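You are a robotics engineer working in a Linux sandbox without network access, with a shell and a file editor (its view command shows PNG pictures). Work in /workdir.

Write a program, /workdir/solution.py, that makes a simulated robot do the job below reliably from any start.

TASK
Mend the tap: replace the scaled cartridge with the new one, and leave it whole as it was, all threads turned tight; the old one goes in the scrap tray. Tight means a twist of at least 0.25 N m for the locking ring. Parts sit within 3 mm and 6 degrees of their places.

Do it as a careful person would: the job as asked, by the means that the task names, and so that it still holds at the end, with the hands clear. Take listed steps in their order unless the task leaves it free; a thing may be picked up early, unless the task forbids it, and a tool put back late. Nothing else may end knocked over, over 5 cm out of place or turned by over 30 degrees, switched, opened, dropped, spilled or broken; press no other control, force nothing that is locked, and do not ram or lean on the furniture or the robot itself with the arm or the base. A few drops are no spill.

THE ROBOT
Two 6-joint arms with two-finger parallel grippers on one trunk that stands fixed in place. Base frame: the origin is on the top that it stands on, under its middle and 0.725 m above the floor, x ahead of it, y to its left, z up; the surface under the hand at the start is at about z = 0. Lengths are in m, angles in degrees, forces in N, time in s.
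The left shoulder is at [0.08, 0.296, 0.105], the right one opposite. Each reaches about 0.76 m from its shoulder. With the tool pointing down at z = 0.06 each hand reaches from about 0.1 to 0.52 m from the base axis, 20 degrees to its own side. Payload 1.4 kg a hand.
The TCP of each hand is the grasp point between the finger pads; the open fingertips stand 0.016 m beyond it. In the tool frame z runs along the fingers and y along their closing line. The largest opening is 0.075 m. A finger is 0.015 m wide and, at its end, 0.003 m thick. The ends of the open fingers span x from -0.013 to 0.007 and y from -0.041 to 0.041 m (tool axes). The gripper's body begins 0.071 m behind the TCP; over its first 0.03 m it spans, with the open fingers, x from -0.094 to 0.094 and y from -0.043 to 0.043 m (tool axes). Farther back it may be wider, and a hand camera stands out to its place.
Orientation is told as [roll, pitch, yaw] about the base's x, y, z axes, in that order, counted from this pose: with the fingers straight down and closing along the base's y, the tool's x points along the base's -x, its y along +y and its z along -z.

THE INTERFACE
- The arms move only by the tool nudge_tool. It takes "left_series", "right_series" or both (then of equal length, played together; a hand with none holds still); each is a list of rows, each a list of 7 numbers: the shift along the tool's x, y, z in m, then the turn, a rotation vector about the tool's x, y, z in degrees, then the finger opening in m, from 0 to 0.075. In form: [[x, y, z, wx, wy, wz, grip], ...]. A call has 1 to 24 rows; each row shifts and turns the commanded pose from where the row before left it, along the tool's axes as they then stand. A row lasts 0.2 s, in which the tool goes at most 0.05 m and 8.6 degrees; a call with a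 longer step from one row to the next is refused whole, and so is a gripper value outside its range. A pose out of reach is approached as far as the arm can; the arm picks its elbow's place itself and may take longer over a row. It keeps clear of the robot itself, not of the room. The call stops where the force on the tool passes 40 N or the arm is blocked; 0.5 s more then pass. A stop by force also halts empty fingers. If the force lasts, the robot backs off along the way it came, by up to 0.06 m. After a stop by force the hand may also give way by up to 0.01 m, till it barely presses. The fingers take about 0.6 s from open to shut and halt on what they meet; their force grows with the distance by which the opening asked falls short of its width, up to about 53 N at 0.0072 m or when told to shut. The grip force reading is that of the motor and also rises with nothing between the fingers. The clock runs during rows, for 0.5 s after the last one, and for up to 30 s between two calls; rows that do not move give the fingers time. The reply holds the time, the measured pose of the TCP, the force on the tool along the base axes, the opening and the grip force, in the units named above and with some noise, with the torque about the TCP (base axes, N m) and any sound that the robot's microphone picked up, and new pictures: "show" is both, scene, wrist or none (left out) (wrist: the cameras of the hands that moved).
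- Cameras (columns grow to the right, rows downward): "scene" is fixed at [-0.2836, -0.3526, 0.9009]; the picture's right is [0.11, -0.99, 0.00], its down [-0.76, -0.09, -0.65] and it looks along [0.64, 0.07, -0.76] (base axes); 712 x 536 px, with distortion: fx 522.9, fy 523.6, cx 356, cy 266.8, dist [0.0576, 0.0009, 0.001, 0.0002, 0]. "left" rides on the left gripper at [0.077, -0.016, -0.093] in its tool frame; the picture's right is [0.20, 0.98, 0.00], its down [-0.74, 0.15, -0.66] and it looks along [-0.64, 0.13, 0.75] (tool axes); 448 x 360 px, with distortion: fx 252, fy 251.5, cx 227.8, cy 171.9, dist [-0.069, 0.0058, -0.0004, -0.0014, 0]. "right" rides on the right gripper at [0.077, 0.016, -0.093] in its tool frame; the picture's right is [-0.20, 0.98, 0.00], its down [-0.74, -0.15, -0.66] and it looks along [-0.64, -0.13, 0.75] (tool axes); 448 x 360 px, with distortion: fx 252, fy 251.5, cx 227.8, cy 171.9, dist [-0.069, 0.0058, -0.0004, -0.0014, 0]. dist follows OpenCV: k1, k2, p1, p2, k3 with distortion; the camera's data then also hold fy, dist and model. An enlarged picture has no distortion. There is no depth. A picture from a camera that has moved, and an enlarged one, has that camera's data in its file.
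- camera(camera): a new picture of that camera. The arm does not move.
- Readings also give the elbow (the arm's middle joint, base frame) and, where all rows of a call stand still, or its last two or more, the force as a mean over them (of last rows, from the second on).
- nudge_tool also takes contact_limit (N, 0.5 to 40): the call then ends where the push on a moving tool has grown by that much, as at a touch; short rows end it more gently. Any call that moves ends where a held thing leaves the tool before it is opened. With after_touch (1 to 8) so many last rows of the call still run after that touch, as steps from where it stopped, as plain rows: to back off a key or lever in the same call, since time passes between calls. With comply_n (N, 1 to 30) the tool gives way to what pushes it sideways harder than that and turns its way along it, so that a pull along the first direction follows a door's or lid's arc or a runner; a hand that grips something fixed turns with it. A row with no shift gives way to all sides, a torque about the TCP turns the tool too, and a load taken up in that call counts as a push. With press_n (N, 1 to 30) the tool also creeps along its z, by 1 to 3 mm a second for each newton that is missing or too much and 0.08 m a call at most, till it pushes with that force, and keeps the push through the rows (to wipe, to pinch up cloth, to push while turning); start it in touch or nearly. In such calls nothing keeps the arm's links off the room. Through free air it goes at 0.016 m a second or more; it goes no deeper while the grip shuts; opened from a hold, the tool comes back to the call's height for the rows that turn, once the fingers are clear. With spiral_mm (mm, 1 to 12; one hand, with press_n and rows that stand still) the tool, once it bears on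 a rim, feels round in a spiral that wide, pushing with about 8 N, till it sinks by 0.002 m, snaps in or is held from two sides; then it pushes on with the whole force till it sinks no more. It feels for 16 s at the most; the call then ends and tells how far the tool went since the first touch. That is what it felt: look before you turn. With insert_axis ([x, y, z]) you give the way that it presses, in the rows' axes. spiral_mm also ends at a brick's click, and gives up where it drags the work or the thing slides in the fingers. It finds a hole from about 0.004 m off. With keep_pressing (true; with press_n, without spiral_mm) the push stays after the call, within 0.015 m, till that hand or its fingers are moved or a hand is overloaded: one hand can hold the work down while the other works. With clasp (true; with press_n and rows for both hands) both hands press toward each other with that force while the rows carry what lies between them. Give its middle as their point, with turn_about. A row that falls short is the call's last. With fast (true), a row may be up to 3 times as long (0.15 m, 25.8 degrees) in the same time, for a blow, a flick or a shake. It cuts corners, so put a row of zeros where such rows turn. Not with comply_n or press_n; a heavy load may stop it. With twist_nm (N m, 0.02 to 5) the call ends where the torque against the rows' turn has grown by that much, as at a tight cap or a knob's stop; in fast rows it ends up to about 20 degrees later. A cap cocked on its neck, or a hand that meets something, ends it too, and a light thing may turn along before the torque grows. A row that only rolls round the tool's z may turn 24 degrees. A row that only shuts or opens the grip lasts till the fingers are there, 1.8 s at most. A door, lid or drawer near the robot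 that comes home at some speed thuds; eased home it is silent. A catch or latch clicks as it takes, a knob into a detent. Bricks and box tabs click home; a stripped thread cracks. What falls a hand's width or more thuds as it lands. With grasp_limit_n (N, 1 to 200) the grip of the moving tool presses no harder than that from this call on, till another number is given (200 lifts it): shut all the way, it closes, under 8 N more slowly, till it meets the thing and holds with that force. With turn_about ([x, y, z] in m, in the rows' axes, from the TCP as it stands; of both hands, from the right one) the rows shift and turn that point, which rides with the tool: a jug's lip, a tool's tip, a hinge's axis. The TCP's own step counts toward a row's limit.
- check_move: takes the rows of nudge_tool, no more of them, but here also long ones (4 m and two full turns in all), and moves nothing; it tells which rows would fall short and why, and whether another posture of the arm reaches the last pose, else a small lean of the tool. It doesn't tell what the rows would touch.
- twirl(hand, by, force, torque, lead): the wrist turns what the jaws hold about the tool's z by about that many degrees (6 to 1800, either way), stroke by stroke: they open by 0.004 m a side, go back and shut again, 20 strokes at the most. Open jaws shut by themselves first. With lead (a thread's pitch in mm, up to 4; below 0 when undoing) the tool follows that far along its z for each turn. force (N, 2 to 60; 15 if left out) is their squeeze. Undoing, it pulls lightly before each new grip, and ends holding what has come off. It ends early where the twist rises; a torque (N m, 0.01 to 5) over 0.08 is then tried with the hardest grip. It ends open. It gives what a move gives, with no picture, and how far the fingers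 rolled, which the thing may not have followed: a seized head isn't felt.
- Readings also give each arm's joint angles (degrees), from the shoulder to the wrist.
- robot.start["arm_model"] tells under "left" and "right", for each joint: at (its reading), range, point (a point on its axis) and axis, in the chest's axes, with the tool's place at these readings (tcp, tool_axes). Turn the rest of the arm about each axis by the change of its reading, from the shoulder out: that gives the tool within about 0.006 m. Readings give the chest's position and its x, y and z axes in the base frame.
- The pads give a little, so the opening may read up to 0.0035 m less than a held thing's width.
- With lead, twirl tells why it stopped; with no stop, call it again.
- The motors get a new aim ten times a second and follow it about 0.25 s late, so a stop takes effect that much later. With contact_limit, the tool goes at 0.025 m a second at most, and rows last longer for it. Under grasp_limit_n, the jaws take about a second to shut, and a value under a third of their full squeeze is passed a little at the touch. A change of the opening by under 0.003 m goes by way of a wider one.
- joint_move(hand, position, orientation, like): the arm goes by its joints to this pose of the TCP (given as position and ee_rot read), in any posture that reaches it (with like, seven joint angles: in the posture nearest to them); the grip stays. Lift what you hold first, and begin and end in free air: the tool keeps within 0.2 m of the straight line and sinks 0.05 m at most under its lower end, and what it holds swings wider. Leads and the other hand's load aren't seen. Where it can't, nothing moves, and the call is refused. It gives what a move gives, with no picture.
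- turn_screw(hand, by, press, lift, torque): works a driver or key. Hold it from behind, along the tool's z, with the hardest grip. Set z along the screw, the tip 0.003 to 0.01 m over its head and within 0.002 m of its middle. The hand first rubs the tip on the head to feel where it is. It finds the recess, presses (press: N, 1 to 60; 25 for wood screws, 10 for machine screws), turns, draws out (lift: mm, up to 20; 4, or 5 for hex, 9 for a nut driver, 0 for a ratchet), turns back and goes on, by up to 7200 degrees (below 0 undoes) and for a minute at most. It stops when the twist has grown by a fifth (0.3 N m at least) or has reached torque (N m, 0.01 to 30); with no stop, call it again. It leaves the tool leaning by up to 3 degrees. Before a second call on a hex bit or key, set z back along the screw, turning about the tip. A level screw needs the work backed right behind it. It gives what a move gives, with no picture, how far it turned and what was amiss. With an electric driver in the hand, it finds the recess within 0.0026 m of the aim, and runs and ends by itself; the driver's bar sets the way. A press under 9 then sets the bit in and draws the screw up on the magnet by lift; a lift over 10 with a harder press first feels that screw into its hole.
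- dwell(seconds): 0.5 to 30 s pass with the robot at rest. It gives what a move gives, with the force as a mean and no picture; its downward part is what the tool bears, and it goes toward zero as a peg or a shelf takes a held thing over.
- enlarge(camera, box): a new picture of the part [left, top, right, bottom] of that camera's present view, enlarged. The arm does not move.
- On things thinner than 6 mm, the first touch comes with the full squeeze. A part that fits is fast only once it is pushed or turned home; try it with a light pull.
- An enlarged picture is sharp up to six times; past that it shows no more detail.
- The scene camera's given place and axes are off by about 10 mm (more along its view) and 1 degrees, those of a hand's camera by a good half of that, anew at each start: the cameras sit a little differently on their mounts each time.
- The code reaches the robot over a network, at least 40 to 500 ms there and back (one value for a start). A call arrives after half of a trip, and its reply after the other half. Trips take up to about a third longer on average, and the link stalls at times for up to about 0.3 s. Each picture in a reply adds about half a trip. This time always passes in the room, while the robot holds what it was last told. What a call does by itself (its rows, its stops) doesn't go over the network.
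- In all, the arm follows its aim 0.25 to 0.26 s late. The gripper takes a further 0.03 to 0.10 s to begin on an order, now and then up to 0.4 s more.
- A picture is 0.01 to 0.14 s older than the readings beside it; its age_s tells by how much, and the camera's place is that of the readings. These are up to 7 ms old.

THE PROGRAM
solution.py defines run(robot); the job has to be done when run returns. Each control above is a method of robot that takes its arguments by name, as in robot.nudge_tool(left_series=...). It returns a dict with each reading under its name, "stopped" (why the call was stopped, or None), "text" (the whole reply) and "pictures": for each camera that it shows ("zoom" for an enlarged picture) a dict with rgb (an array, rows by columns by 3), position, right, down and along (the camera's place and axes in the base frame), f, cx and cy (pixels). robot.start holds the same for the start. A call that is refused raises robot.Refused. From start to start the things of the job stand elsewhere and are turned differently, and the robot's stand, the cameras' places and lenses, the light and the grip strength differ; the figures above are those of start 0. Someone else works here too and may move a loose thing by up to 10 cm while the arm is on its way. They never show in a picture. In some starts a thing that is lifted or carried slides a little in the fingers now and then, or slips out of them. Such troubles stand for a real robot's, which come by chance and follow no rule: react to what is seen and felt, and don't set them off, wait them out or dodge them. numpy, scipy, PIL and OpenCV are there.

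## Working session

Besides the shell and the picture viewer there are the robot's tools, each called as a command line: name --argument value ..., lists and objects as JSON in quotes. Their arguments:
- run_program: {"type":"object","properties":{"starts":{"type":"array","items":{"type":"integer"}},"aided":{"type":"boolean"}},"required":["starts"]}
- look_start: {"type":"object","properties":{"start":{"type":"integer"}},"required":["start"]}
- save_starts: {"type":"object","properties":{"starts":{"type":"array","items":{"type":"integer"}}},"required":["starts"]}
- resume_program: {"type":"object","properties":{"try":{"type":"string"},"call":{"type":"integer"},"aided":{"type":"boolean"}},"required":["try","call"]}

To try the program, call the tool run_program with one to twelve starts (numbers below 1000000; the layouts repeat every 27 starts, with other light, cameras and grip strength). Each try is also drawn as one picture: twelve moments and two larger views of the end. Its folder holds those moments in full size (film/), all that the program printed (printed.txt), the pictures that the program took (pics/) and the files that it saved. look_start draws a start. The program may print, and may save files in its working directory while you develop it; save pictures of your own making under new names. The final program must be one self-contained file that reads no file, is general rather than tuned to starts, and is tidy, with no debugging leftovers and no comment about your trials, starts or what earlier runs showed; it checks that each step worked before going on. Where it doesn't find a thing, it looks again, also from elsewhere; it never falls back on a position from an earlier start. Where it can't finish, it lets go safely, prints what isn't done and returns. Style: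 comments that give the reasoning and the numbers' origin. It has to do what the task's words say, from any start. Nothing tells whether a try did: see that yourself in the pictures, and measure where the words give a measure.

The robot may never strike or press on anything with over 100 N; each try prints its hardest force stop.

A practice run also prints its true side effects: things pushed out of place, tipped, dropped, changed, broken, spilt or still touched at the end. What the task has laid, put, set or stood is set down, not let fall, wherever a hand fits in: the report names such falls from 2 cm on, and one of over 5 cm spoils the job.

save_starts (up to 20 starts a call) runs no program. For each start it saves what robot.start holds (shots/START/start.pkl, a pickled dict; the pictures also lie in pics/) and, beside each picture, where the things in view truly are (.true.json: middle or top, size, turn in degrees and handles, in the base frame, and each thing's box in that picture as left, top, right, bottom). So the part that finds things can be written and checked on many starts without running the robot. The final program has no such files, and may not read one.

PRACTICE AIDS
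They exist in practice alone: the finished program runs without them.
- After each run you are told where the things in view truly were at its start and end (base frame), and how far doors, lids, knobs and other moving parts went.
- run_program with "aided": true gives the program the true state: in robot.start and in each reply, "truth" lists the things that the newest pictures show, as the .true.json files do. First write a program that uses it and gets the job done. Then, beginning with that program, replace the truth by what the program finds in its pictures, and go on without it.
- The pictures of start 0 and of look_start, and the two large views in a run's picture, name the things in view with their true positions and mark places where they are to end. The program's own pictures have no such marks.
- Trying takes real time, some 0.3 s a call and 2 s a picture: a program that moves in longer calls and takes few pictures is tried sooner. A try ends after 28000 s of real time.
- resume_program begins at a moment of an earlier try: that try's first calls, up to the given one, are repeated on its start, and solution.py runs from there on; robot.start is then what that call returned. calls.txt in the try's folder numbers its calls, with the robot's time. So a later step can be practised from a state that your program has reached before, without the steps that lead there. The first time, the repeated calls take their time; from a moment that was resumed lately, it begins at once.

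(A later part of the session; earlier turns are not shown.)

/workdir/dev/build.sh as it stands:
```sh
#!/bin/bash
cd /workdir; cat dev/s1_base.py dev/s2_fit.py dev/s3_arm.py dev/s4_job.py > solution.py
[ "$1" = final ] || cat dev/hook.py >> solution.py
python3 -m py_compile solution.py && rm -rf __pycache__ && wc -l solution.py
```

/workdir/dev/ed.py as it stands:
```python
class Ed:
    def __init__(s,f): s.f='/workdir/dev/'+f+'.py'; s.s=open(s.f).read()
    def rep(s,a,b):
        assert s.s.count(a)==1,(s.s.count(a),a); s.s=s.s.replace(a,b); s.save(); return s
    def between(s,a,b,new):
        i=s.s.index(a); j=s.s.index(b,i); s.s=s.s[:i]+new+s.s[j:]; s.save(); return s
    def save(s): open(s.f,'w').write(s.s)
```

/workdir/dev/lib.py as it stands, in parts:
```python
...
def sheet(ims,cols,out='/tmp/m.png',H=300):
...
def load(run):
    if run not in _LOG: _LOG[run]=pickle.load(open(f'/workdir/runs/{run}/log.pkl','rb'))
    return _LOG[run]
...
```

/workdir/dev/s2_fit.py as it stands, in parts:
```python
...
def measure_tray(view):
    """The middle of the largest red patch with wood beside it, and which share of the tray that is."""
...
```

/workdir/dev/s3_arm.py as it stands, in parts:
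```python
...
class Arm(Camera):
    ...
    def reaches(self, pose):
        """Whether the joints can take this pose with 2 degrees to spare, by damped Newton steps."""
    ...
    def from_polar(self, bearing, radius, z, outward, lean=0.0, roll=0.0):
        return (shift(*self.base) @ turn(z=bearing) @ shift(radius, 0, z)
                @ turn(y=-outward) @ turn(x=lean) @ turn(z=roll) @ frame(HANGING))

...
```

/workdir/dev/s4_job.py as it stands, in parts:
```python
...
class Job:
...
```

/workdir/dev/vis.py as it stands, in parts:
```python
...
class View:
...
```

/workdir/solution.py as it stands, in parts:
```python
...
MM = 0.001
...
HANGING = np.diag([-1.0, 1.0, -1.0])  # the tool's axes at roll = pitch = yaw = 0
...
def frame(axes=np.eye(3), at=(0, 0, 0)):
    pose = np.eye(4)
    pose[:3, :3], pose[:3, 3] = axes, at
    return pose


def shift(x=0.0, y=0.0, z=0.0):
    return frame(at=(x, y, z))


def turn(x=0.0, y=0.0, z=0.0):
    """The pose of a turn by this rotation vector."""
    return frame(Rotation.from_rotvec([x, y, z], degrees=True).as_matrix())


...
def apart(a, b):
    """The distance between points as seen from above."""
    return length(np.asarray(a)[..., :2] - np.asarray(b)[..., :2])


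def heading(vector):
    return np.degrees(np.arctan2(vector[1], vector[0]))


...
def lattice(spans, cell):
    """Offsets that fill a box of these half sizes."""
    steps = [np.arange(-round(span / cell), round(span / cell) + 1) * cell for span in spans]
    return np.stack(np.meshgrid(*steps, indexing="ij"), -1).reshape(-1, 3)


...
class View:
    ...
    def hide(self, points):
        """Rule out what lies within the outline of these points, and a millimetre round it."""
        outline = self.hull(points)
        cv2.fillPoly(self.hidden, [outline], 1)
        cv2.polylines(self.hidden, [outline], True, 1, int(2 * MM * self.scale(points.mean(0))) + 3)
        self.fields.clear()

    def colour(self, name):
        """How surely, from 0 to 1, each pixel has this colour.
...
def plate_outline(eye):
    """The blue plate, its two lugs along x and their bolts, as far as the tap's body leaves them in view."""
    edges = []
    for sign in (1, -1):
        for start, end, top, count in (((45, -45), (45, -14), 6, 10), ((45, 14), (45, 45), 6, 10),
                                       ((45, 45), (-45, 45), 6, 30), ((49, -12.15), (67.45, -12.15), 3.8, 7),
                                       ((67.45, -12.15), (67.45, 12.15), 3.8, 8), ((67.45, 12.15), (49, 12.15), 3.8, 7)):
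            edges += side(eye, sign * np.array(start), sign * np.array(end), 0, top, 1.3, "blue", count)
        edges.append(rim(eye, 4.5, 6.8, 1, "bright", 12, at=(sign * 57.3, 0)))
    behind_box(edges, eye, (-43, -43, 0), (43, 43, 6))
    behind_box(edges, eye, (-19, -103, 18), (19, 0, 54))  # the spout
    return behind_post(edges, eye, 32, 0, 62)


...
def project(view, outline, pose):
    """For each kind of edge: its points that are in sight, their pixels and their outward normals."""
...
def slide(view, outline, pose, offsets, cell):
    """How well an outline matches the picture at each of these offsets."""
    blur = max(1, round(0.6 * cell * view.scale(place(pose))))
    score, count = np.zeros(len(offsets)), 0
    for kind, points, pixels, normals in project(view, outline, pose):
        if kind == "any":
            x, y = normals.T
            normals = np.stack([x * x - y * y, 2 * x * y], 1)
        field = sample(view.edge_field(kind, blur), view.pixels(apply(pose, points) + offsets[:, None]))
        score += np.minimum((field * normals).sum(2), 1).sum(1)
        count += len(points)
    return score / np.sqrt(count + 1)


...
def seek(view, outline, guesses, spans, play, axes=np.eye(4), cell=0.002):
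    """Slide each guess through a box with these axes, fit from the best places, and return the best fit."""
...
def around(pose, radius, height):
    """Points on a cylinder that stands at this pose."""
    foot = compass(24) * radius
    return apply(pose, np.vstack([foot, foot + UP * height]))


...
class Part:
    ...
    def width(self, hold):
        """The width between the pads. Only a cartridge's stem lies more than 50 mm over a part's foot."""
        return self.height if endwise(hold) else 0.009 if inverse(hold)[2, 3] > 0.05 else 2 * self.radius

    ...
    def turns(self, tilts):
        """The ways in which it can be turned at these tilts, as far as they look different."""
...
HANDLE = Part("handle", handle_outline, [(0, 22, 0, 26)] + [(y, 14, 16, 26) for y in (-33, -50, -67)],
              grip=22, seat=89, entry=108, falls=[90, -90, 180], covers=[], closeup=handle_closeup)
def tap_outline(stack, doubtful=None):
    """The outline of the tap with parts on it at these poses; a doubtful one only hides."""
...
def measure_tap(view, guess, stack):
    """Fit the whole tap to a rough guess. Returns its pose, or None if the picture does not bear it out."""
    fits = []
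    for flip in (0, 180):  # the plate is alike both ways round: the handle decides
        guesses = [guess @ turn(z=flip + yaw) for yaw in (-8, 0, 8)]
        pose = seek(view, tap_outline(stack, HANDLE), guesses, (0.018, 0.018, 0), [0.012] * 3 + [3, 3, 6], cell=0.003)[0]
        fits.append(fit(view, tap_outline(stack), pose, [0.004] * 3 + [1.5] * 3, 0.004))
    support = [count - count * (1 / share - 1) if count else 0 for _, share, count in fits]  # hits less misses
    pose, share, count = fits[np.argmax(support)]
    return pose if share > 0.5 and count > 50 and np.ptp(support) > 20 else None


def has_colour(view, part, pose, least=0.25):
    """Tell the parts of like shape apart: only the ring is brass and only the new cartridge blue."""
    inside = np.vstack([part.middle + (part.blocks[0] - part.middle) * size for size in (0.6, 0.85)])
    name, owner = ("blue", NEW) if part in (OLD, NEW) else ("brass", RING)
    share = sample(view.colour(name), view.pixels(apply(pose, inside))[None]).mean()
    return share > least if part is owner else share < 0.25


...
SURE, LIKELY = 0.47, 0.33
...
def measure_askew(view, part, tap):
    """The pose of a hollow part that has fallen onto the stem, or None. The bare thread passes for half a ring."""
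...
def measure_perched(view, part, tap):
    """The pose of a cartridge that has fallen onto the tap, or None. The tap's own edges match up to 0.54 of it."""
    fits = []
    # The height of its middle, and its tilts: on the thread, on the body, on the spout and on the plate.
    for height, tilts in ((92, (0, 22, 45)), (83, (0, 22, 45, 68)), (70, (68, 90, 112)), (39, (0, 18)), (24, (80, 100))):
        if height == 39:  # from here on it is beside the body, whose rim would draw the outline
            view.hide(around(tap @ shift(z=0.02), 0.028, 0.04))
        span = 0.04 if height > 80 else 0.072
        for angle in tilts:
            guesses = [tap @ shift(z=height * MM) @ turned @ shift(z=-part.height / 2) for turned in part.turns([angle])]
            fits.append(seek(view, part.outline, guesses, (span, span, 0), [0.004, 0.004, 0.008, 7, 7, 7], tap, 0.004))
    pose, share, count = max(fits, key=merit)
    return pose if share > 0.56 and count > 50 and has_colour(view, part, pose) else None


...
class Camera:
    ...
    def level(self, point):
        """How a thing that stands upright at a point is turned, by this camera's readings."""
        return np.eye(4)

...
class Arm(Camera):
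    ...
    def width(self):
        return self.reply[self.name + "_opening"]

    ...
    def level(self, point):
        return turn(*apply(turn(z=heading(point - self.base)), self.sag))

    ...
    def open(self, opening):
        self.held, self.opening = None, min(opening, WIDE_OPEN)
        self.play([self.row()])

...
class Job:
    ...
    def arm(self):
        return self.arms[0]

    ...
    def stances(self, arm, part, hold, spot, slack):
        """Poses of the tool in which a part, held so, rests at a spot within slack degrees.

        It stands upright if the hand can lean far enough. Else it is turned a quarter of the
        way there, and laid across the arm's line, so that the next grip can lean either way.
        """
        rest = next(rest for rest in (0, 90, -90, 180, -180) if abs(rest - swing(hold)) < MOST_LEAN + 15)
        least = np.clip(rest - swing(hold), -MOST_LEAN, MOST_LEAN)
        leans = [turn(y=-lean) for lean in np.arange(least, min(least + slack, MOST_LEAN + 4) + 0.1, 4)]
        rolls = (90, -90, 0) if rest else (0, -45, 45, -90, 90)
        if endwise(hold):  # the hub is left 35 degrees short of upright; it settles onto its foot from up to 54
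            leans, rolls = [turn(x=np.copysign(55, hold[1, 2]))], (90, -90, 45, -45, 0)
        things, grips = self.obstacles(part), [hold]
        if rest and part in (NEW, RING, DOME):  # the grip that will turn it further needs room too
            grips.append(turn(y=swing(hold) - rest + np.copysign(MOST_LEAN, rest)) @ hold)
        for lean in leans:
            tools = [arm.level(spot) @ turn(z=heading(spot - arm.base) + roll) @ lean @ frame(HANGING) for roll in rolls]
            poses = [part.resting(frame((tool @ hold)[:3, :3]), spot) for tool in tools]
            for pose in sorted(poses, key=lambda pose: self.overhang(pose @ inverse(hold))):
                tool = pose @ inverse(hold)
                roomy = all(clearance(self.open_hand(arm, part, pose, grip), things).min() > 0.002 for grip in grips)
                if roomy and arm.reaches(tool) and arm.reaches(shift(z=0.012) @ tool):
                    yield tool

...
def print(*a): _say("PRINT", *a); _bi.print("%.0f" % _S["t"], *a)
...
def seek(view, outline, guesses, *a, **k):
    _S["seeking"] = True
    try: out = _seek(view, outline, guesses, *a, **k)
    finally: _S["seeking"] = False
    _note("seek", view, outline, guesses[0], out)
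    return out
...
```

```bash
cd /workdir && rm -f dev/test.json && cat > /tmp/e.py <<'E'
exec(open('/workdir/dev/ed.py').read())
f=Ed('s2_fit')
f.between('def measure_askew(','def measure_perched(','''def measure_askew(view, part, tap):
    """The pose of a hollow part that has fallen onto the stem, or None.

    The tap's own edges match up to 50 points of a chrome part. The bare thread passes for a ring, but for its colour.
    """
    guesses = [tap @ shift(z=part.entry) @ turn(*axis * angle) @ turned
               for axis in compass(12) for angle in (10, 26, 42) for turned in part.turns([0])[::2]]
    pose, share, count = seek(view, part.outline, guesses, (0.012, 0.012, 0.018), [0.003] * 3 + [6] * 3, tap, 0.003)
    return pose if share > SURE and count > 52 and has_colour(view, part, pose, 0.65) else None


''')
E
python3 /tmp/e.py && dev/build.sh final && awk 'length>120{print FILENAME": "FNR": "length}' dev/s[1-4]_*.py; cat > /tmp/un.py <<'E'
import ast,re,collections
src=open('/workdir/solution.py').read();t=ast.parse(src)
words=collections.Counter(re.findall(r'\w+',re.sub(r'""".*?"""','',re.sub(r'#.*','',src),flags=re.S)))
for n in ast.walk(t):
    nm=n.name if isinstance(n,(ast.FunctionDef,ast.ClassDef)) else n.id if isinstance(n,ast.Name) and isinstance(n.ctx,ast.Store) else n.attr if isinstance(n,ast.Attribute) and isinstance(n.ctx,ast.Store) else (n.asname or n.name) if isinstance(n,ast.alias) else None
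    if nm and words[nm]<2: print('unused',nm)
for f in ast.walk(t):
    if isinstance(f,ast.FunctionDef):
        st={n.id for n in ast.walk(f) if isinstance(n,ast.Name) and isinstance(n.ctx,ast.Store)}|{a.arg for a in f.args.args}
        ld={n.id for n in ast.walk(f) if isinstance(n,ast.Name) and isinstance(n.ctx,ast.Load)}
        u=st-ld-{'_','self'}
        if u: print(f.name,u)
E
python3 /tmp/un.py; cp /tmp/un.py dev/unused.py
```

```text
1875 solution.py
dev/s2_fit.py: 161: 121
dev/s2_fit.py: 456: 121
dev/s2_fit.py: 559: 121
dev/s2_fit.py: 564: 121
dev/s3_arm.py: 128: 121
dev/s4_job.py: 270: 121
dev/s4_job.py: 286: 122
dev/s4_job.py: 299: 122
dev/s4_job.py: 364: 121
dev/s4_job.py: 559: 121
unused run
slide {'pixels'}
level {'point'}
```

```bash
cd /workdir && awk 'length>120{print FILENAME":"FNR": "$0}' dev/s[1-4]_*.py
```

```text
dev/s2_fit.py:161:                                        ((67.45, -12.15), (67.45, 12.15), 3.8, 8), ((67.45, 12.15), (49, 12.15), 3.8, 7)):
dev/s2_fit.py:456:         pose = seek(view, tap_outline(stack, HANDLE), guesses, (0.018, 0.018, 0), [0.012] * 3 + [3, 3, 6], cell=0.003)[0]
dev/s2_fit.py:559:     for height, tilts in ((92, (0, 22, 45)), (83, (0, 22, 45, 68)), (70, (68, 90, 112)), (39, (0, 18)), (24, (80, 100))):
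dev/s2_fit.py:564:             guesses = [tap @ shift(z=height * MM) @ turned @ shift(z=-part.height / 2) for turned in part.turns([angle])]
dev/s3_arm.py:128:         tool, share, _ = seek(view, outline, guesses, (0.016, 0.016, 0), [0.004, 0.004, 0.006, 0.6, 0.6, 0.6], view.pose)
dev/s4_job.py:270:         return np.array([[*block.mean(0)[:2], apart(block, block.mean(0)).max(), block[:, 2].max()] for block in blocks])
dev/s4_job.py:286:             pads = [lattice((0.005, 0.005, 0), 0.005) + [0, side * (part.width(hold) / 2 + 0.007), 0] for side in (1, -1)]
dev/s4_job.py:299:                 # The plate is the landmark: a leaning hand loses sight of it, and the spout hides some of its 168 points.
dev/s4_job.py:364:             tools = [arm.level(spot) @ turn(z=heading(spot - arm.base) + roll) @ lean @ frame(HANGING) for roll in rolls]
dev/s4_job.py:559:         # A part that has swung about the pads is misjudged by up to 4 mm along the tool's x, so feel for the seat there.
```

```bash
cd /workdir && cat > /tmp/e.py <<'E'
exec(open('/workdir/dev/ed.py').read())
f=Ed('s2_fit')
f.rep('''    edges = []
    for sign in (1, -1):
        for start, end, top, count in (((45, -45), (45, -14), 6, 10), ((45, 14), (45, 45), 6, 10),
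                                       ((45, 45), (-45, 45), 6, 30), ((49, -12.15), (67.45, -12.15), 3.8, 7),
                                       ((67.45, -12.15), (67.45, 12.15), 3.8, 8), ((67.45, 12.15), (49, 12.15), 3.8, 7)):
''','''    plate = [((45, -45), (45, -14), 6, 10), ((45, 14), (45, 45), 6, 10), ((45, 45), (-45, 45), 6, 30)]
    lug = [((49, -12.15), (67.45, -12.15), 3.8, 7), ((67.45, -12.15), (67.45, 12.15), 3.8, 8),
           ((67.45, 12.15), (49, 12.15), 3.8, 7)]
    edges = []
    for sign in (1, -1):
        for start, end, top, count in plate + lug:
''')
f.rep('''        pose = seek(view, tap_outline(stack, HANDLE), guesses, (0.018, 0.018, 0), [0.012] * 3 + [3, 3, 6], cell=0.003)[0]
''','''        pose, _, _ = seek(view, tap_outline(stack, HANDLE), guesses, (0.018, 0.018, 0),
                          [0.012] * 3 + [3, 3, 6], cell=0.003)
''')
f.between('''    fits = []
    # The height of its middle''','''    pose, share, count = max(fits, key=merit)
    return pose if share > 0.56''','''    # The height of its middle, and its tilts: on the thread, on the body, on the spout and on the plate.
    perches = [(92, (0, 22, 45)), (83, (0, 22, 45, 68)), (70, (68, 90, 112)), (39, (0, 18)), (24, (80, 100))]
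    fits, foot = [], shift(z=-part.height / 2)
    for height, tilts in perches:
        if height == 39:  # from here on it is beside the body, whose rim would draw the outline
            view.hide(around(tap @ shift(z=0.02), 0.028, 0.04))
        span = 0.04 if height > 80 else 0.072
        for angle in tilts:
            guesses = [tap @ shift(z=height * MM) @ turned @ foot for turned in part.turns([angle])]
            fits.append(seek(view, part.outline, guesses, (span, span, 0), [0.004, 0.004, 0.008, 7, 7, 7], tap, 0.004))
''')
f.rep('''    for kind, points, pixels, normals in project(view, outline, pose):
        if kind == "any":''','''    for kind, points, _, normals in project(view, outline, pose):
        if kind == "any":''')
a=Ed('s3_arm')
a.rep("[0.004, 0.004, 0.006, 0.6, 0.6, 0.6], view.pose)","[0.004, 0.004, 0.006] + [0.6] * 3, view.pose)")
j=Ed('s4_job')
j.rep('''        return np.array([[*block.mean(0)[:2], apart(block, block.mean(0)).max(), block[:, 2].max()] for block in blocks])
''','''        return np.array([[*block.mean(0)[:2], apart(block, block.mean(0)).max(), block[:, 2].max()]
                         for block in blocks])
''')
j.rep('''            pads = [lattice((0.005, 0.005, 0), 0.005) + [0, side * (part.width(hold) / 2 + 0.007), 0] for side in (1, -1)]
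''','''            half = part.width(hold) / 2 + 0.007
            pads = [lattice((0.005, 0.005, 0), 0.005) + [0, y, 0] for y in (half, -half)]
''')
j.rep('''                # The plate is the landmark: a leaning hand loses sight of it, and the spout hides some of its 168 points.
''','''                # The plate's 168 points are the landmark: the spout hides some, and a leaning hand loses sight of all.
''')
j.rep('''        for lean in leans:
            tools = [arm.level(spot) @ turn(z=heading(spot - arm.base) + roll) @ lean @ frame(HANGING) for roll in rolls]
''','''        facing = arm.level(spot) @ turn(z=heading(spot - arm.base))
        for lean in leans:
            tools = [facing @ turn(z=roll) @ lean @ frame(HANGING) for roll in rolls]
''')
j.rep('''        # A part that has swung about the pads is misjudged by up to 4 mm along the tool's x, so feel for the seat there.
''','''        # A part that has swung about the pads is misjudged by up to 4 mm along the tool's x: feel for the seat there.
''')
E
python3 /tmp/e.py && dev/build.sh final && awk 'length>120{print FILENAME": "FNR": "length}' solution.py; python3 dev/unused.py; mkdir -p dev/old27 && cp dev/s[1-4]_*.py dev/old27/
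```

```text
1881 solution.py
unused run
level {'point'}
```

run_program --starts '[235,236,237,238,239,240,241,242,243,244,245,246]'

```text
start 235: the program ran to its end; ended at 745 s after 609 calls; force stops 0; side effects: none; picture: runs/027_start235/film.png
truly, at the start (base frame, m): new cartridge middle [0.149, 0.017, 0.033], turned -60.0 degrees; cover dome middle [0.301, -0.124, 0.07], turned -45.0 degrees; tap handle middle [0.281, -0.144, 0.103], turned -45.0 degrees; scrap tray top [0.421, -0.56, 0.004], turned -42.0 degrees; scrap tray middle [0.421, -0.56, 0.011], turned -42.0 degrees; leaflet middle [0.621, 0.017, 0.133], turned -35.0 degrees
truly, at the end (base frame, m): cover dome middle [0.301, -0.124, 0.07], turned -39.0 degrees; tap handle middle [0.281, -0.144, 0.103], turned -45.0 degrees; scaled cartridge middle [0.419, -0.562, 0.037], turned -167.0 degrees; scrap tray top [0.421, -0.56, 0.004], turned -42.0 degrees; scrap tray middle [0.421, -0.56, 0.011], turned -42.0 degrees; leaflet middle [0.621, 0.017, 0.133], turned -35.0 degrees
Trouble: the handle does not sit in its place.
Trouble: the handle does not sit in its place.
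Trouble: the handle does not sit in its place.
Trouble: the handle does not sit in its place.
Trouble: the handle does not sit in its place.
Not done: refit the handle.

start 236: the program ran to its end; ended at 664 s after 405 calls; force stops 0; side effects: none; picture: runs/027_start236/film.png
truly, at the start (base frame, m): new cartridge middle [0.363, -0.13, 0.033], turned -149.0 degrees; cover dome middle [0.225, -0.2, 0.07], turned -90.0 degrees; tap handle middle [0.197, -0.2, 0.103], turned -90.0 degrees; scrap tray top [0.092, -0.515, 0.004], turned -87.0 degrees; leaflet middle [0.539, -0.13, 0.133], turned -92.0 degrees; scrap tray middle [0.092, -0.515, 0.011], turned -87.0 degrees
truly, at the end (base frame, m): cover dome middle [0.225, -0.2, 0.07], turned -88.0 degrees; tap handle middle [0.197, -0.2, 0.103], turned -90.0 degrees; scaled cartridge middle [0.086, -0.52, 0.037], turned 160.0 degrees; scrap tray middle [0.092, -0.515, 0.011], turned -87.0 degrees; leaflet middle [0.539, -0.13, 0.133], turned -92.0 degrees
The tap is mended.

start 237: the program ran to its end; ended at 659 s after 481 calls; force stops 1, the hardest at 40 N; side effects: none; picture: runs/027_start237/film.png
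truly, at the start (base frame, m): new cartridge middle [0.083, -0.108, 0.033], turned 66.0 degrees; cover dome middle [0.23, -0.124, 0.07], turned -45.0 degrees; tap handle middle [0.21, -0.144, 0.103], turned -45.0 degrees; scrap tray top [0.282, -0.492, 0.004], turned -22.0 degrees; scrap tray middle [0.282, -0.492, 0.011], turned -22.0 degrees; leaflet middle [0.505, 0.116, 0.133], turned -39.0 degrees
truly, at the end (base frame, m): cover dome middle [0.23, -0.124, 0.07], turned -51.0 degrees; tap handle middle [0.21, -0.144, 0.103], turned -45.0 degrees; scaled cartridge middle [0.283, -0.495, 0.037], turned -131.0 degrees; scrap tray top [0.282, -0.492, 0.004], turned -22.0 degrees; scrap tray middle [0.282, -0.492, 0.011], turned -22.0 degrees; leaflet middle [0.505, 0.116, 0.133], turned -39.0 degrees
Trouble: the handle slipped.
Trouble: the right hand was stopped: stopped in row 2 (right hand): the force on the tool passed its limit at 40 N (the readings are from after the stop); the commanded pose is now the measured one.
The tap is mended.

start 238: the program ran to its end; ended at 3458 s after 1810 calls; force stops 0; side effects: mx worn was dropped, not set down; picture: runs/027_start238/film.png
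truly, at the start (base frame, m): new cartridge middle [0.221, -0.098, 0.033], turned 18.0 degrees; cover dome middle [0.371, -0.194, 0.07], turned -45.0 degrees; tap handle middle [0.351, -0.214, 0.103], turned -45.0 degrees; leaflet middle [0.525, 0.092, 0.133], turned -63.0 degrees; scrap tray middle [0.595, -0.596, 0.011], turned -46.0 degrees
truly, at the end (base frame, m): cover dome middle [0.371, -0.194, 0.07], turned -15.0 degrees; tap handle middle [0.351, -0.214, 0.103], turned -45.0 degrees; scaled cartridge middle [0.266, -0.507, 0.033], turned -11.0 degrees; scrap tray top [0.595, -0.596, 0.004], turned -46.0 degrees; leaflet middle [0.525, 0.092, 0.133], turned -63.0 degrees
Trouble: the handle slipped.
Trouble: the handle is not where it was.
Trouble: the scaled cartridge slipped.
Trouble: the hands cannot get at the scaled cartridge.
Trouble: the scaled cartridge slipped.
Trouble: the hands cannot get at the scaled cartridge.
Trouble: the scaled cartridge slipped.
Trouble: the scaled cartridge slipped.
Trouble: something keeps the hand from the scaled cartridge.
Trouble: the hands cannot get at the scaled cartridge.
Trouble: the hands cannot get at the scaled cartridge.
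Trouble: the scaled cartridge slipped.
Trouble: the locking ring slipped.
Not done: scrap the scaled cartridge.

start 239: the program ran to its end; ended at 600 s after 398 calls; force stops 0; side effects: none; picture: runs/027_start239/film.png
truly, at the start (base frame, m): new cartridge middle [0.131, 0.118, 0.033], turned 161.0 degrees; cover dome middle [0.265, -0.159, 0.07], turned -45.0 degrees; tap handle middle [0.245, -0.179, 0.103], turned -45.0 degrees; scrap tray middle [0.275, -0.548, 0.011], turned -69.0 degrees; leaflet middle [0.522, 0.06, 0.133], turned -65.0 degrees
truly, at the end (base frame, m): cover dome middle [0.265, -0.159, 0.07], turned -49.0 degrees; tap handle middle [0.245, -0.179, 0.103], turned -45.0 degrees; scaled cartridge middle [0.276, -0.56, 0.037], turned 140.0 degrees; scrap tray top [0.275, -0.548, 0.004], turned -69.0 degrees; scrap tray middle [0.275, -0.548, 0.011], turned -69.0 degrees; leaflet middle [0.522, 0.06, 0.133], turned -65.0 degrees
The tap is mended.

start 240: the program ran to its end; ended at 1126 s after 668 calls; force stops 0; side effects: none; picture: runs/027_start240/film.png
truly, at the start (base frame, m): new cartridge middle [0.238, 0.249, 0.033], turned -137.0 degrees; cover dome middle [0.275, -0.05, 0.07], turned -90.0 degrees; tap handle middle [0.247, -0.05, 0.103], turned -90.0 degrees; leaflet middle [0.621, -0.159, 0.133], turned -72.0 degrees; scrap tray middle [0.196, -0.443, 0.011], turned -65.0 degrees
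truly, at the end (base frame, m): new cartridge middle [0.275, -0.05, 0.075], turned 141.0 degrees; cover dome middle [0.275, -0.05, 0.07], turned -91.0 degrees; tap handle middle [0.247, -0.05, 0.103], turned -89.0 degrees; scaled cartridge middle [0.195, -0.439, 0.037], turned 176.0 degrees; scrap tray top [0.196, -0.443, 0.004], turned -65.0 degrees; scrap tray middle [0.196, -0.443, 0.011], turned -65.0 degrees; leaflet middle [0.621, -0.159, 0.133], turned -72.0 degrees
Trouble: the handle slipped.
Trouble: the handle slipped.
The tap is mended.

start 241: the program ran to its end; ended at 558 s after 416 calls; force stops 0; side effects: none; picture: runs/027_start241/film.png
truly, at the start (base frame, m): new cartridge middle [0.187, 0.115, 0.033], turned 177.0 degrees; cover dome middle [0.23, -0.053, 0.07], turned -45.0 degrees; tap handle middle [0.21, -0.073, 0.103], turned -45.0 degrees; scrap tray top [0.351, -0.461, 0.004], turned -49.0 degrees; scrap tray middle [0.351, -0.461, 0.011], turned -49.0 degrees; leaflet middle [0.459, 0.105, 0.133], turned -40.0 degrees
truly, at the end (base frame, m): cover dome middle [0.23, -0.053, 0.07], turned -45.0 degrees; tap handle middle [0.21, -0.073, 0.103], turned -45.0 degrees; scaled cartridge middle [0.344, -0.457, 0.037], turned -132.0 degrees; scrap tray top [0.351, -0.461, 0.004], turned -49.0 degrees; scrap tray middle [0.351, -0.461, 0.011], turned -49.0 degrees; leaflet middle [0.459, 0.105, 0.133], turned -40.0 degrees
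The tap is mended.

start 242: the program ran to its end; ended at 590 s after 412 calls; force stops 0; side effects: none; picture: runs/027_start242/film.png
truly, at the start (base frame, m): new cartridge middle [0.213, -0.01, 0.033], turned -130.0 degrees; cover dome middle [0.371, -0.194, 0.07], turned -45.0 degrees; tap handle middle [0.351, -0.214, 0.103], turned -45.0 degrees; scrap tray top [0.496, -0.534, 0.004], turned -54.0 degrees; leaflet middle [0.592, 0.052, 0.133], turned -58.0 degrees; scrap tray middle [0.496, -0.534, 0.011], turned -54.0 degrees
truly, at the end (base frame, m): cover dome middle [0.371, -0.194, 0.07], turned -49.0 degrees; tap handle middle [0.351, -0.214, 0.103], turned -45.0 degrees; scaled cartridge middle [0.495, -0.535, 0.037], turned -87.0 degrees; scrap tray top [0.496, -0.534, 0.004], turned -54.0 degrees; leaflet middle [0.592, 0.052, 0.133], turned -58.0 degrees; scrap tray middle [0.496, -0.534, 0.011], turned -54.0 degrees
Trouble: the handle is not where it was.
The tap is mended.

start 243: the program ran to its end; ended at 662 s after 484 calls; force stops 0; side effects: none; picture: runs/027_start243/film.png
truly, at the start (base frame, m): new cartridge middle [0.151, 0.062, 0.033], turned -75.0 degrees; cover dome middle [0.301, -0.124, 0.07], turned -45.0 degrees; tap handle middle [0.281, -0.144, 0.103], turned -45.0 degrees; scrap tray top [0.433, -0.524, 0.004], turned -76.0 degrees; scrap tray middle [0.433, -0.524, 0.011], turned -76.0 degrees; leaflet middle [0.557, 0.132, 0.133], turned -34.0 degrees
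truly, at the end (base frame, m): cover dome middle [0.301, -0.124, 0.07], turned -61.0 degrees; tap handle middle [0.281, -0.143, 0.103], turned -45.0 degrees; scaled cartridge middle [0.434, -0.524, 0.037], turned -105.0 degrees; scrap tray top [0.433, -0.524, 0.004], turned -76.0 degrees; scrap tray middle [0.433, -0.524, 0.011], turned -76.0 degrees; leaflet middle [0.557, 0.132, 0.133], turned -34.0 degrees
Trouble: the right hand cannot get to where it is needed.
Trouble: the right hand cannot get to where it is needed.
The tap is mended.

start 244: the program ran to its end; ended at 522 s after 397 calls; force stops 0; side effects: none; picture: runs/027_start244/film.png
truly, at the start (base frame, m): new cartridge middle [0.366, -0.091, 0.033], turned 138.0 degrees; cover dome middle [0.265, -0.159, 0.07], turned -45.0 degrees; tap handle middle [0.245, -0.179, 0.103], turned -45.0 degrees; scrap tray top [0.46, -0.586, 0.004], turned -23.0 degrees; scrap tray middle [0.46, -0.586, 0.011], turned -23.0 degrees; leaflet middle [0.584, 0.014, 0.133], turned -41.0 degrees
truly, at the end (base frame, m): cover dome middle [0.265, -0.159, 0.07], turned -50.0 degrees; tap handle middle [0.245, -0.179, 0.103], turned -45.0 degrees; scaled cartridge middle [0.46, -0.586, 0.037], turned -110.0 degrees; scrap tray top [0.46, -0.586, 0.004], turned -23.0 degrees; leaflet middle [0.584, 0.014, 0.133], turned -41.0 degrees; scrap tray middle [0.46, -0.586, 0.011], turned -23.0 degrees
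The tap is mended.

start 245: the program ran to its end; ended at 663 s after 457 calls; force stops 0; side effects: none; picture: runs/027_start245/film.png
truly, at the start (base frame, m): new cartridge middle [0.382, 0.277, 0.033], turned -86.0 degrees; cover dome middle [0.275, -0.15, 0.07], turned -90.0 degrees; tap handle middle [0.247, -0.15, 0.103], turned -90.0 degrees; scrap tray top [0.076, -0.554, 0.004], turned -135.0 degrees; leaflet middle [0.654, -0.263, 0.133], turned -80.0 degrees; scrap tray middle [0.076, -0.554, 0.011], turned -135.0 degrees
truly, at the end (base frame, m): new cartridge middle [0.275, -0.15, 0.075], turned -159.0 degrees; locking ring middle [0.275, -0.15, 0.069], turned -81.0 degrees; cover dome middle [0.275, -0.15, 0.07], turned -86.0 degrees; tap handle middle [0.247, -0.15, 0.103], turned -90.0 degrees; scaled cartridge middle [0.074, -0.557, 0.037], turned 148.0 degrees; scrap tray top [0.076, -0.554, 0.004], turned -135.0 degrees; scrap tray middle [0.076, -0.554, 0.011], turned -135.0 degrees; leaflet middle [0.654, -0.263, 0.133], turned -80.0 degrees
Trouble: the new cartridge is not where it was.
The tap is mended.

start 246: the program ran to its end; ended at 732 s after 573 calls; force stops 0; side effects: none; picture: runs/027_start246/film.png
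truly, at the start (base frame, m): new cartridge middle [0.15, -0.194, 0.033], turned -129.0 degrees; cover dome middle [0.075, -0.1, 0.07], turned 90.0 degrees; tap handle middle [0.103, -0.1, 0.103], turned 90.0 degrees; scrap tray top [0.274, 0.252, 0.004], turned 93.0 degrees; scrap tray middle [0.274, 0.252, 0.011], turned 93.0 degrees
truly, at the end (base frame, m): cover dome middle [0.075, -0.1, 0.07], turned 87.0 degrees; tap handle middle [0.103, -0.1, 0.103], turned 90.0 degrees; scaled cartridge middle [0.273, 0.252, 0.037], turned 125.0 degrees; scrap tray top [0.274, 0.252, 0.004], turned 93.0 degrees; scrap tray middle [0.274, 0.252, 0.011], turned 93.0 degrees
Trouble: the locking ring slipped.
The tap is mended.
```

```bash
cd /workdir && ls -la --time-style=full-iso runs/027_*/printed.txt | awk '{print $7,$9}'; ls runs/027_start235 runs/027_start235/pics | head -20; ls runs/027_start235/pics | wc -l; sed -n '330,470p' runs/027_start235/calls.txt | cut -c1-150 | paste - - - - | column -t -s $'\t' | cut -c1-200
```

```text
12:18:20.043661894 runs/027_start235/printed.txt
12:11:30.891901425 runs/027_start236/printed.txt
12:16:18.052373497 runs/027_start237/printed.txt
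13:21:03.516454474 runs/027_start238/printed.txt
12:10:08.683203559 runs/027_start239/printed.txt
12:27:33.019156659 runs/027_start240/printed.txt
12:10:37.039202286 runs/027_start241/printed.txt
12:11:57.035198693 runs/027_start242/printed.txt
12:13:52.811798958 runs/027_start243/printed.txt
12:09:30.419205277 runs/027_start244/printed.txt
12:12:11.672123882 runs/027_start245/printed.txt
12:16:13.747789890 runs/027_start246/printed.txt
runs/027_start235:
calls.txt
film
film.png
pics
printed.txt
solution.py

runs/027_start235/pics:
000_left.json
000_left.png
000_right.json
000_right.png
000_scene.json
000_scene.png
001_scene.json
001_scene.png
002_zoom.json
002_zoom.png
003_zoom.json
342bash: column: command not found
```

View /workdir/runs/027_start235/film.png

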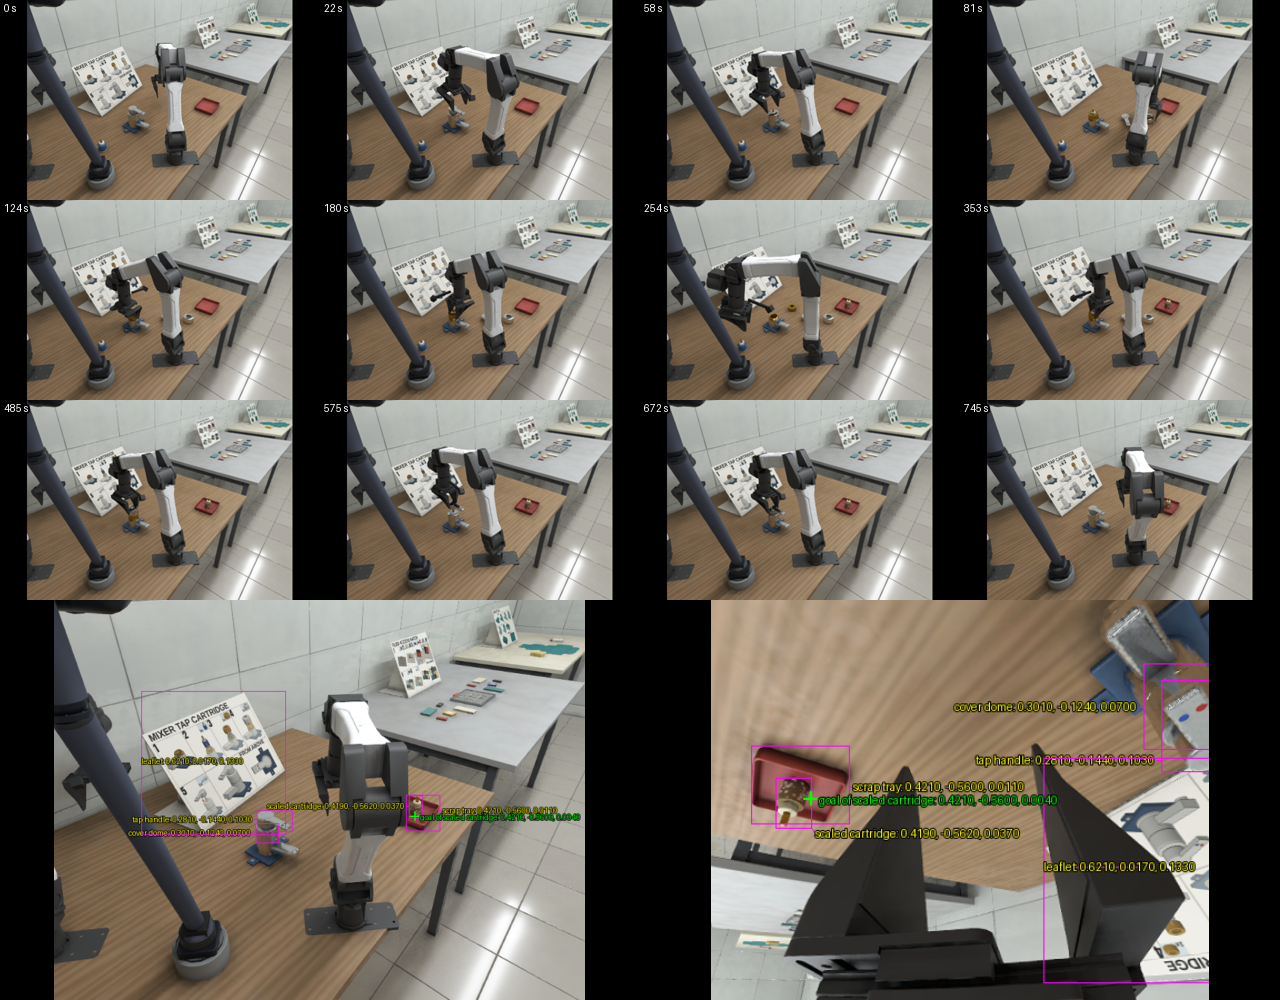

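View /workdir/runs/027_start238/film.png

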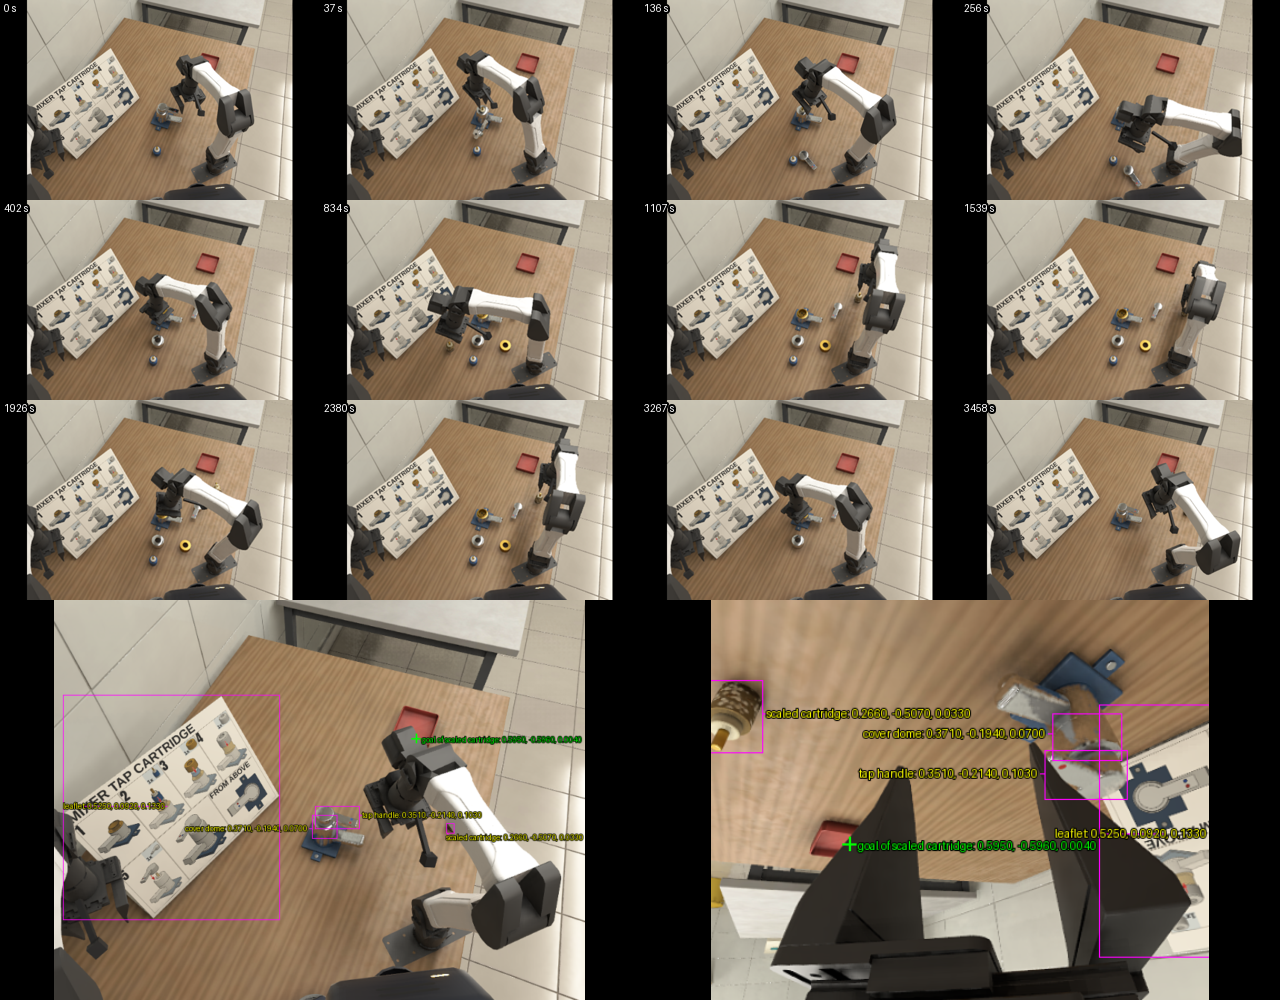

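```bash
cd /workdir && cat runs/027_start238/pics/001_scene.json; echo; cat runs/027_start238/pics/002_zoom.json; echo; ls runs/027_start238/pics | grep png | head -30 | tr '\n' ' '; head -40 runs/027_start238/calls.txt | tr '\n' ';'; echo; sed -n '385,450p' runs/027_start235/calls.txt | tr '\n' ';'; ls runs/027_start235/pics | grep png | tail -75 | tr '\n' ' '; ls shots | tr '\n' ' '
```

```text
{"position": [-0.14, 0.0619, 0.993], "right": [-0.4191, -0.9079, 0.0], "down": [-0.7345, 0.3391, -0.5878], "along": [0.5337, -0.2464, -0.809], "f": 603.1, "cx": 356.0, "cy": 266.8, "fy": 603.9, "dist": [0.0576, 0.0009, 0.001, 0.0002, 0], "model": "radial", "age_s": 0.089}
{"position": [-0.14, 0.0619, 0.993], "right": [-0.4191, -0.9079, 0.0], "down": [-0.7345, 0.3391, -0.5878], "along": [0.5337, -0.2464, -0.809], "f": 3184.1, "cx": 327.0, "cy": 55.2, "age_s": 0.098}
000_left.png 000_right.png 000_scene.png 001_scene.png 002_zoom.png 006_zoom.png 007_right.png 008_zoom.png 009_scene.png 010_zoom.png 011_scene.png 015_zoom.png 018_zoom.png 021_zoom.png 025_zoom.png 028_zoom.png 032_zoom.png 043_right.png 045_zoom.png 049_right.png 050_zoom.png 051_zoom.png 053_zoom.png 055_zoom.png 057_zoom.png 059_zoom.png 061_zoom.png 063_zoom.png 065_zoom.png 067_scene.png 1 0.3 s camera;2 1.3 s enlarge;3 4.1 s check_move;4 6.4 s nudge_tool;5 6.7 s enlarge;6 7.6 s camera;7 8.5 s enlarge;8 11.0 s camera;9 11.6 s enlarge;10 14.0 s camera;11 14.8 s check_move;12 16.1 s nudge_tool;13 17.7 s nudge_tool;14 18.0 s enlarge;15 20.2 s nudge_tool;16 20.5 s enlarge;17 22.6 s nudge_tool;18 23.7 s nudge_tool;19 24.0 s enlarge;20 26.5 s nudge_tool;21 27.5 s nudge_tool;22 27.8 s enlarge;23 30.2 s nudge_tool;24 31.3 s nudge_tool;25 31.6 s enlarge;26 34.6 s nudge_tool;27 36.4 s nudge_tool;28 36.7 s enlarge;29 38.3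 s check_move;30 39.4 s nudge_tool;31 40.9 s nudge_tool;32 42.3 s nudge_tool;33 43.7 s nudge_tool;34 44.9 s nudge_tool;35 45.3 s check_move;36 47.1 s nudge_tool;37 47.4 s camera;38 47.9 s enlarge;39 66.6 s check_move;40 67.9 s nudge_tool;
385 502.0 s nudge_tool;386 503.4 s nudge_tool;387 504.2 s nudge_tool;388 504.4 s enlarge;389 505.6 s check_move;390 508.2 s nudge_tool;391 508.3 s camera;392 508.6 s enlarge;393 518.0 s check_move;394 518.1 s check_move;395 518.2 s check_move;396 519.4 s nudge_tool;397 521.0 s nudge_tool;398 521.1 s enlarge;399 522.9 s nudge_tool;400 523.0 s enlarge;401 524.9 s nudge_tool;402 525.9 s nudge_tool;403 525.9 s enlarge;404 527.8 s nudge_tool;405 528.6 s nudge_tool;406 528.7 s enlarge;407 531.2 s nudge_tool;408 532.6 s nudge_tool;409 532.7 s enlarge;410 534.2 s check_move;411 537.4 s nudge_tool;412 537.5 s enlarge;413 538.8 s enlarge;414 540.8 s nudge_tool;415 540.9 s enlarge;416 542.3 s enlarge;417 544.0 s nudge_tool;418 544.8 s nudge_tool;419 545.6 s nudge_tool;420 546.4 s nudge_tool;421 547.6 s nudge_tool;422 548.6 s nudge_tool;423 549.8 s nudge_tool;424 550.8 s nudge_tool;425 551.8 s nudge_tool;426 552.6 s nudge_tool;427 553.6 s nudge_tool;428 554.8 s nudge_tool;429 554.9 s enlarge;430 556.2 s check_move;431 557.8 s nudge_tool;432 557.9 s camera;433 558.1 s enlarge;434 559.8 s check_move;435 559.9 s check_move;436 560.0 s check_move;437 560.8 s nudge_tool;438 562.4 s nudge_tool;439 562.5 s enlarge;440 564.1 s nudge_tool;441 564.2 s enlarge;442 566.2 s nudge_tool;443 566.3 s enlarge;444 568.3 s nudge_tool;445 568.4 s enlarge;446 570.0 s nudge_tool;447 570.8 s nudge_tool;448 570.9 s enlarge;449 573.3 s nudge_tool;450 574.9 s nudge_tool;383_zoom.png 387_zoom.png 390_zoom.png 393_zoom.png 394_zoom.png 401_zoom.png 402_zoom.png 414_zoom.png 415_zoom.png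 431_zoom.png 434_right.png 435_zoom.png 442_zoom.png 444_zoom.png 447_zoom.png 450_zoom.png 453_zoom.png 456_zoom.png 457_zoom.png 459_zoom.png 460_zoom.png 474_zoom.png 477_right.png 478_zoom.png 484_zoom.png 486_zoom.png 488_zoom.png 490_zoom.png 493_zoom.png 497_zoom.png 500_zoom.png 501_zoom.png 504_zoom.png 505_zoom.png 516_zoom.png 521_right.png 522_zoom.png 529_zoom.png 531_zoom.png 533_zoom.png 536_zoom.png 539_zoom.png 542_zoom.png 545_zoom.png 546_zoom.png 549_zoom.png 550_zoom.png 564_zoom.png 567_right.png 568_zoom.png 574_zoom.png 576_zoom.png 579_zoom.png 583_zoom.png 586_zoom.png 589_zoom.png 590_zoom.png 593_zoom.png 594_zoom.png 607_zoom.png 612_right.png 613_zoom.png 619_zoom.png 622_zoom.png 624_zoom.png 627_zoom.png 630_zoom.png 633_zoom.png 636_zoom.png 637_zoom.png 640_zoom.png 641_zoom.png 654_zoom.png 657_right.png 658_zoom.png 0 1 10 11 12 13 14 15 16 17 18 19 2 20 21 22 23 24 25 26 3 4 5 6 7 8 9 
```

```bash
cd /workdir && cat > dev/full.py <<'E'
import sys,pickle,glob,json,time,os
exec(open('/workdir/dev/lib.py').read())
for f in ('s3_arm','s4_job'): exec(compile(open(f'/workdir/dev/{f}.py').read(),f,'exec'))
def pic(run,name):
    d=json.load(open(f'/workdir/runs/{run}/pics/{name}.json'));d['rgb']=cv2.imread(f'/workdir/runs/{run}/pics/{name}.png')[...,::-1].copy();return d
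def names(run): return sorted((os.path.basename(p)[:-4] for p in glob.glob(f'/workdir/runs/{run}/pics/*.png')),key=lambda n:int(n.split('_')[0]))
def mont(run,ns,cols,H=300): sheet([(pic(run,n)['rgb'][...,::-1].copy(),n) for n in ns],cols,H=H)
class Fake:
    Refused=RuntimeError
    def __init__(s,n): s.start=pickle.load(open(f'/workdir/shots/{n}/start.pkl','rb'))
E
cat > /tmp/a.py <<'E'
exec(open('/workdir/dev/full.py').read())
run='027_start238'
job=Job(Fake(22));arm=job.arm
for n in [n for n in names(run) if 'scene' in n][:6]:
    m,s=measure_tray(View(pic(run,n)));print(n,m*1000,s,apart(m,arm.base))
print('true',apart([.595,-.596,0],arm.base),arm.base)
for z in(.03,.045,.06):
  print(z,[(p,max([r for r in range(550,700,4) if arm.reaches(arm.from_polar(-29,r/1000,z,p))],default=0)) for p in (30,36,40,44,48,52,56,60)])
mont('027_start235',['431_zoom','434_right','435_zoom','474_zoom','478_zoom','516_zoom','564_zoom','607_zoom'],4,330)
E
python3 /tmp/a.py
```

```text
000_scene [ 647.3 -659.7    0. ] 0.5104893600189713 0.688725776766613
001_scene [ 647.3 -659.7    0. ] 0.5104893600189713 0.688725776766613
009_scene [ 632.5 -612.5    0. ] 1.1503496028325295 0.652284401941341
011_scene [ 632.5 -612.5    0. ] 1.1503496028325295 0.652284401941341
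067_scene [ 632.5 -612.5    0. ] 1.1372376980480412 0.652284401941341
true 0.6114738015647113 [ 0.1 -0.3  0. ]
0.03 [(30, 594), (36, 618), (40, 638), (44, 654), (48, 670), (52, 686), (56, 698), (60, 698)]
0.045 [(30, 586), (36, 614), (40, 634), (44, 650), (48, 666), (52, 682), (56, 698), (60, 698)]
0.06 [(30, 582), (36, 610), (40, 626), (44, 646), (48, 662), (52, 678), (56, 694), (60, 698)]
```

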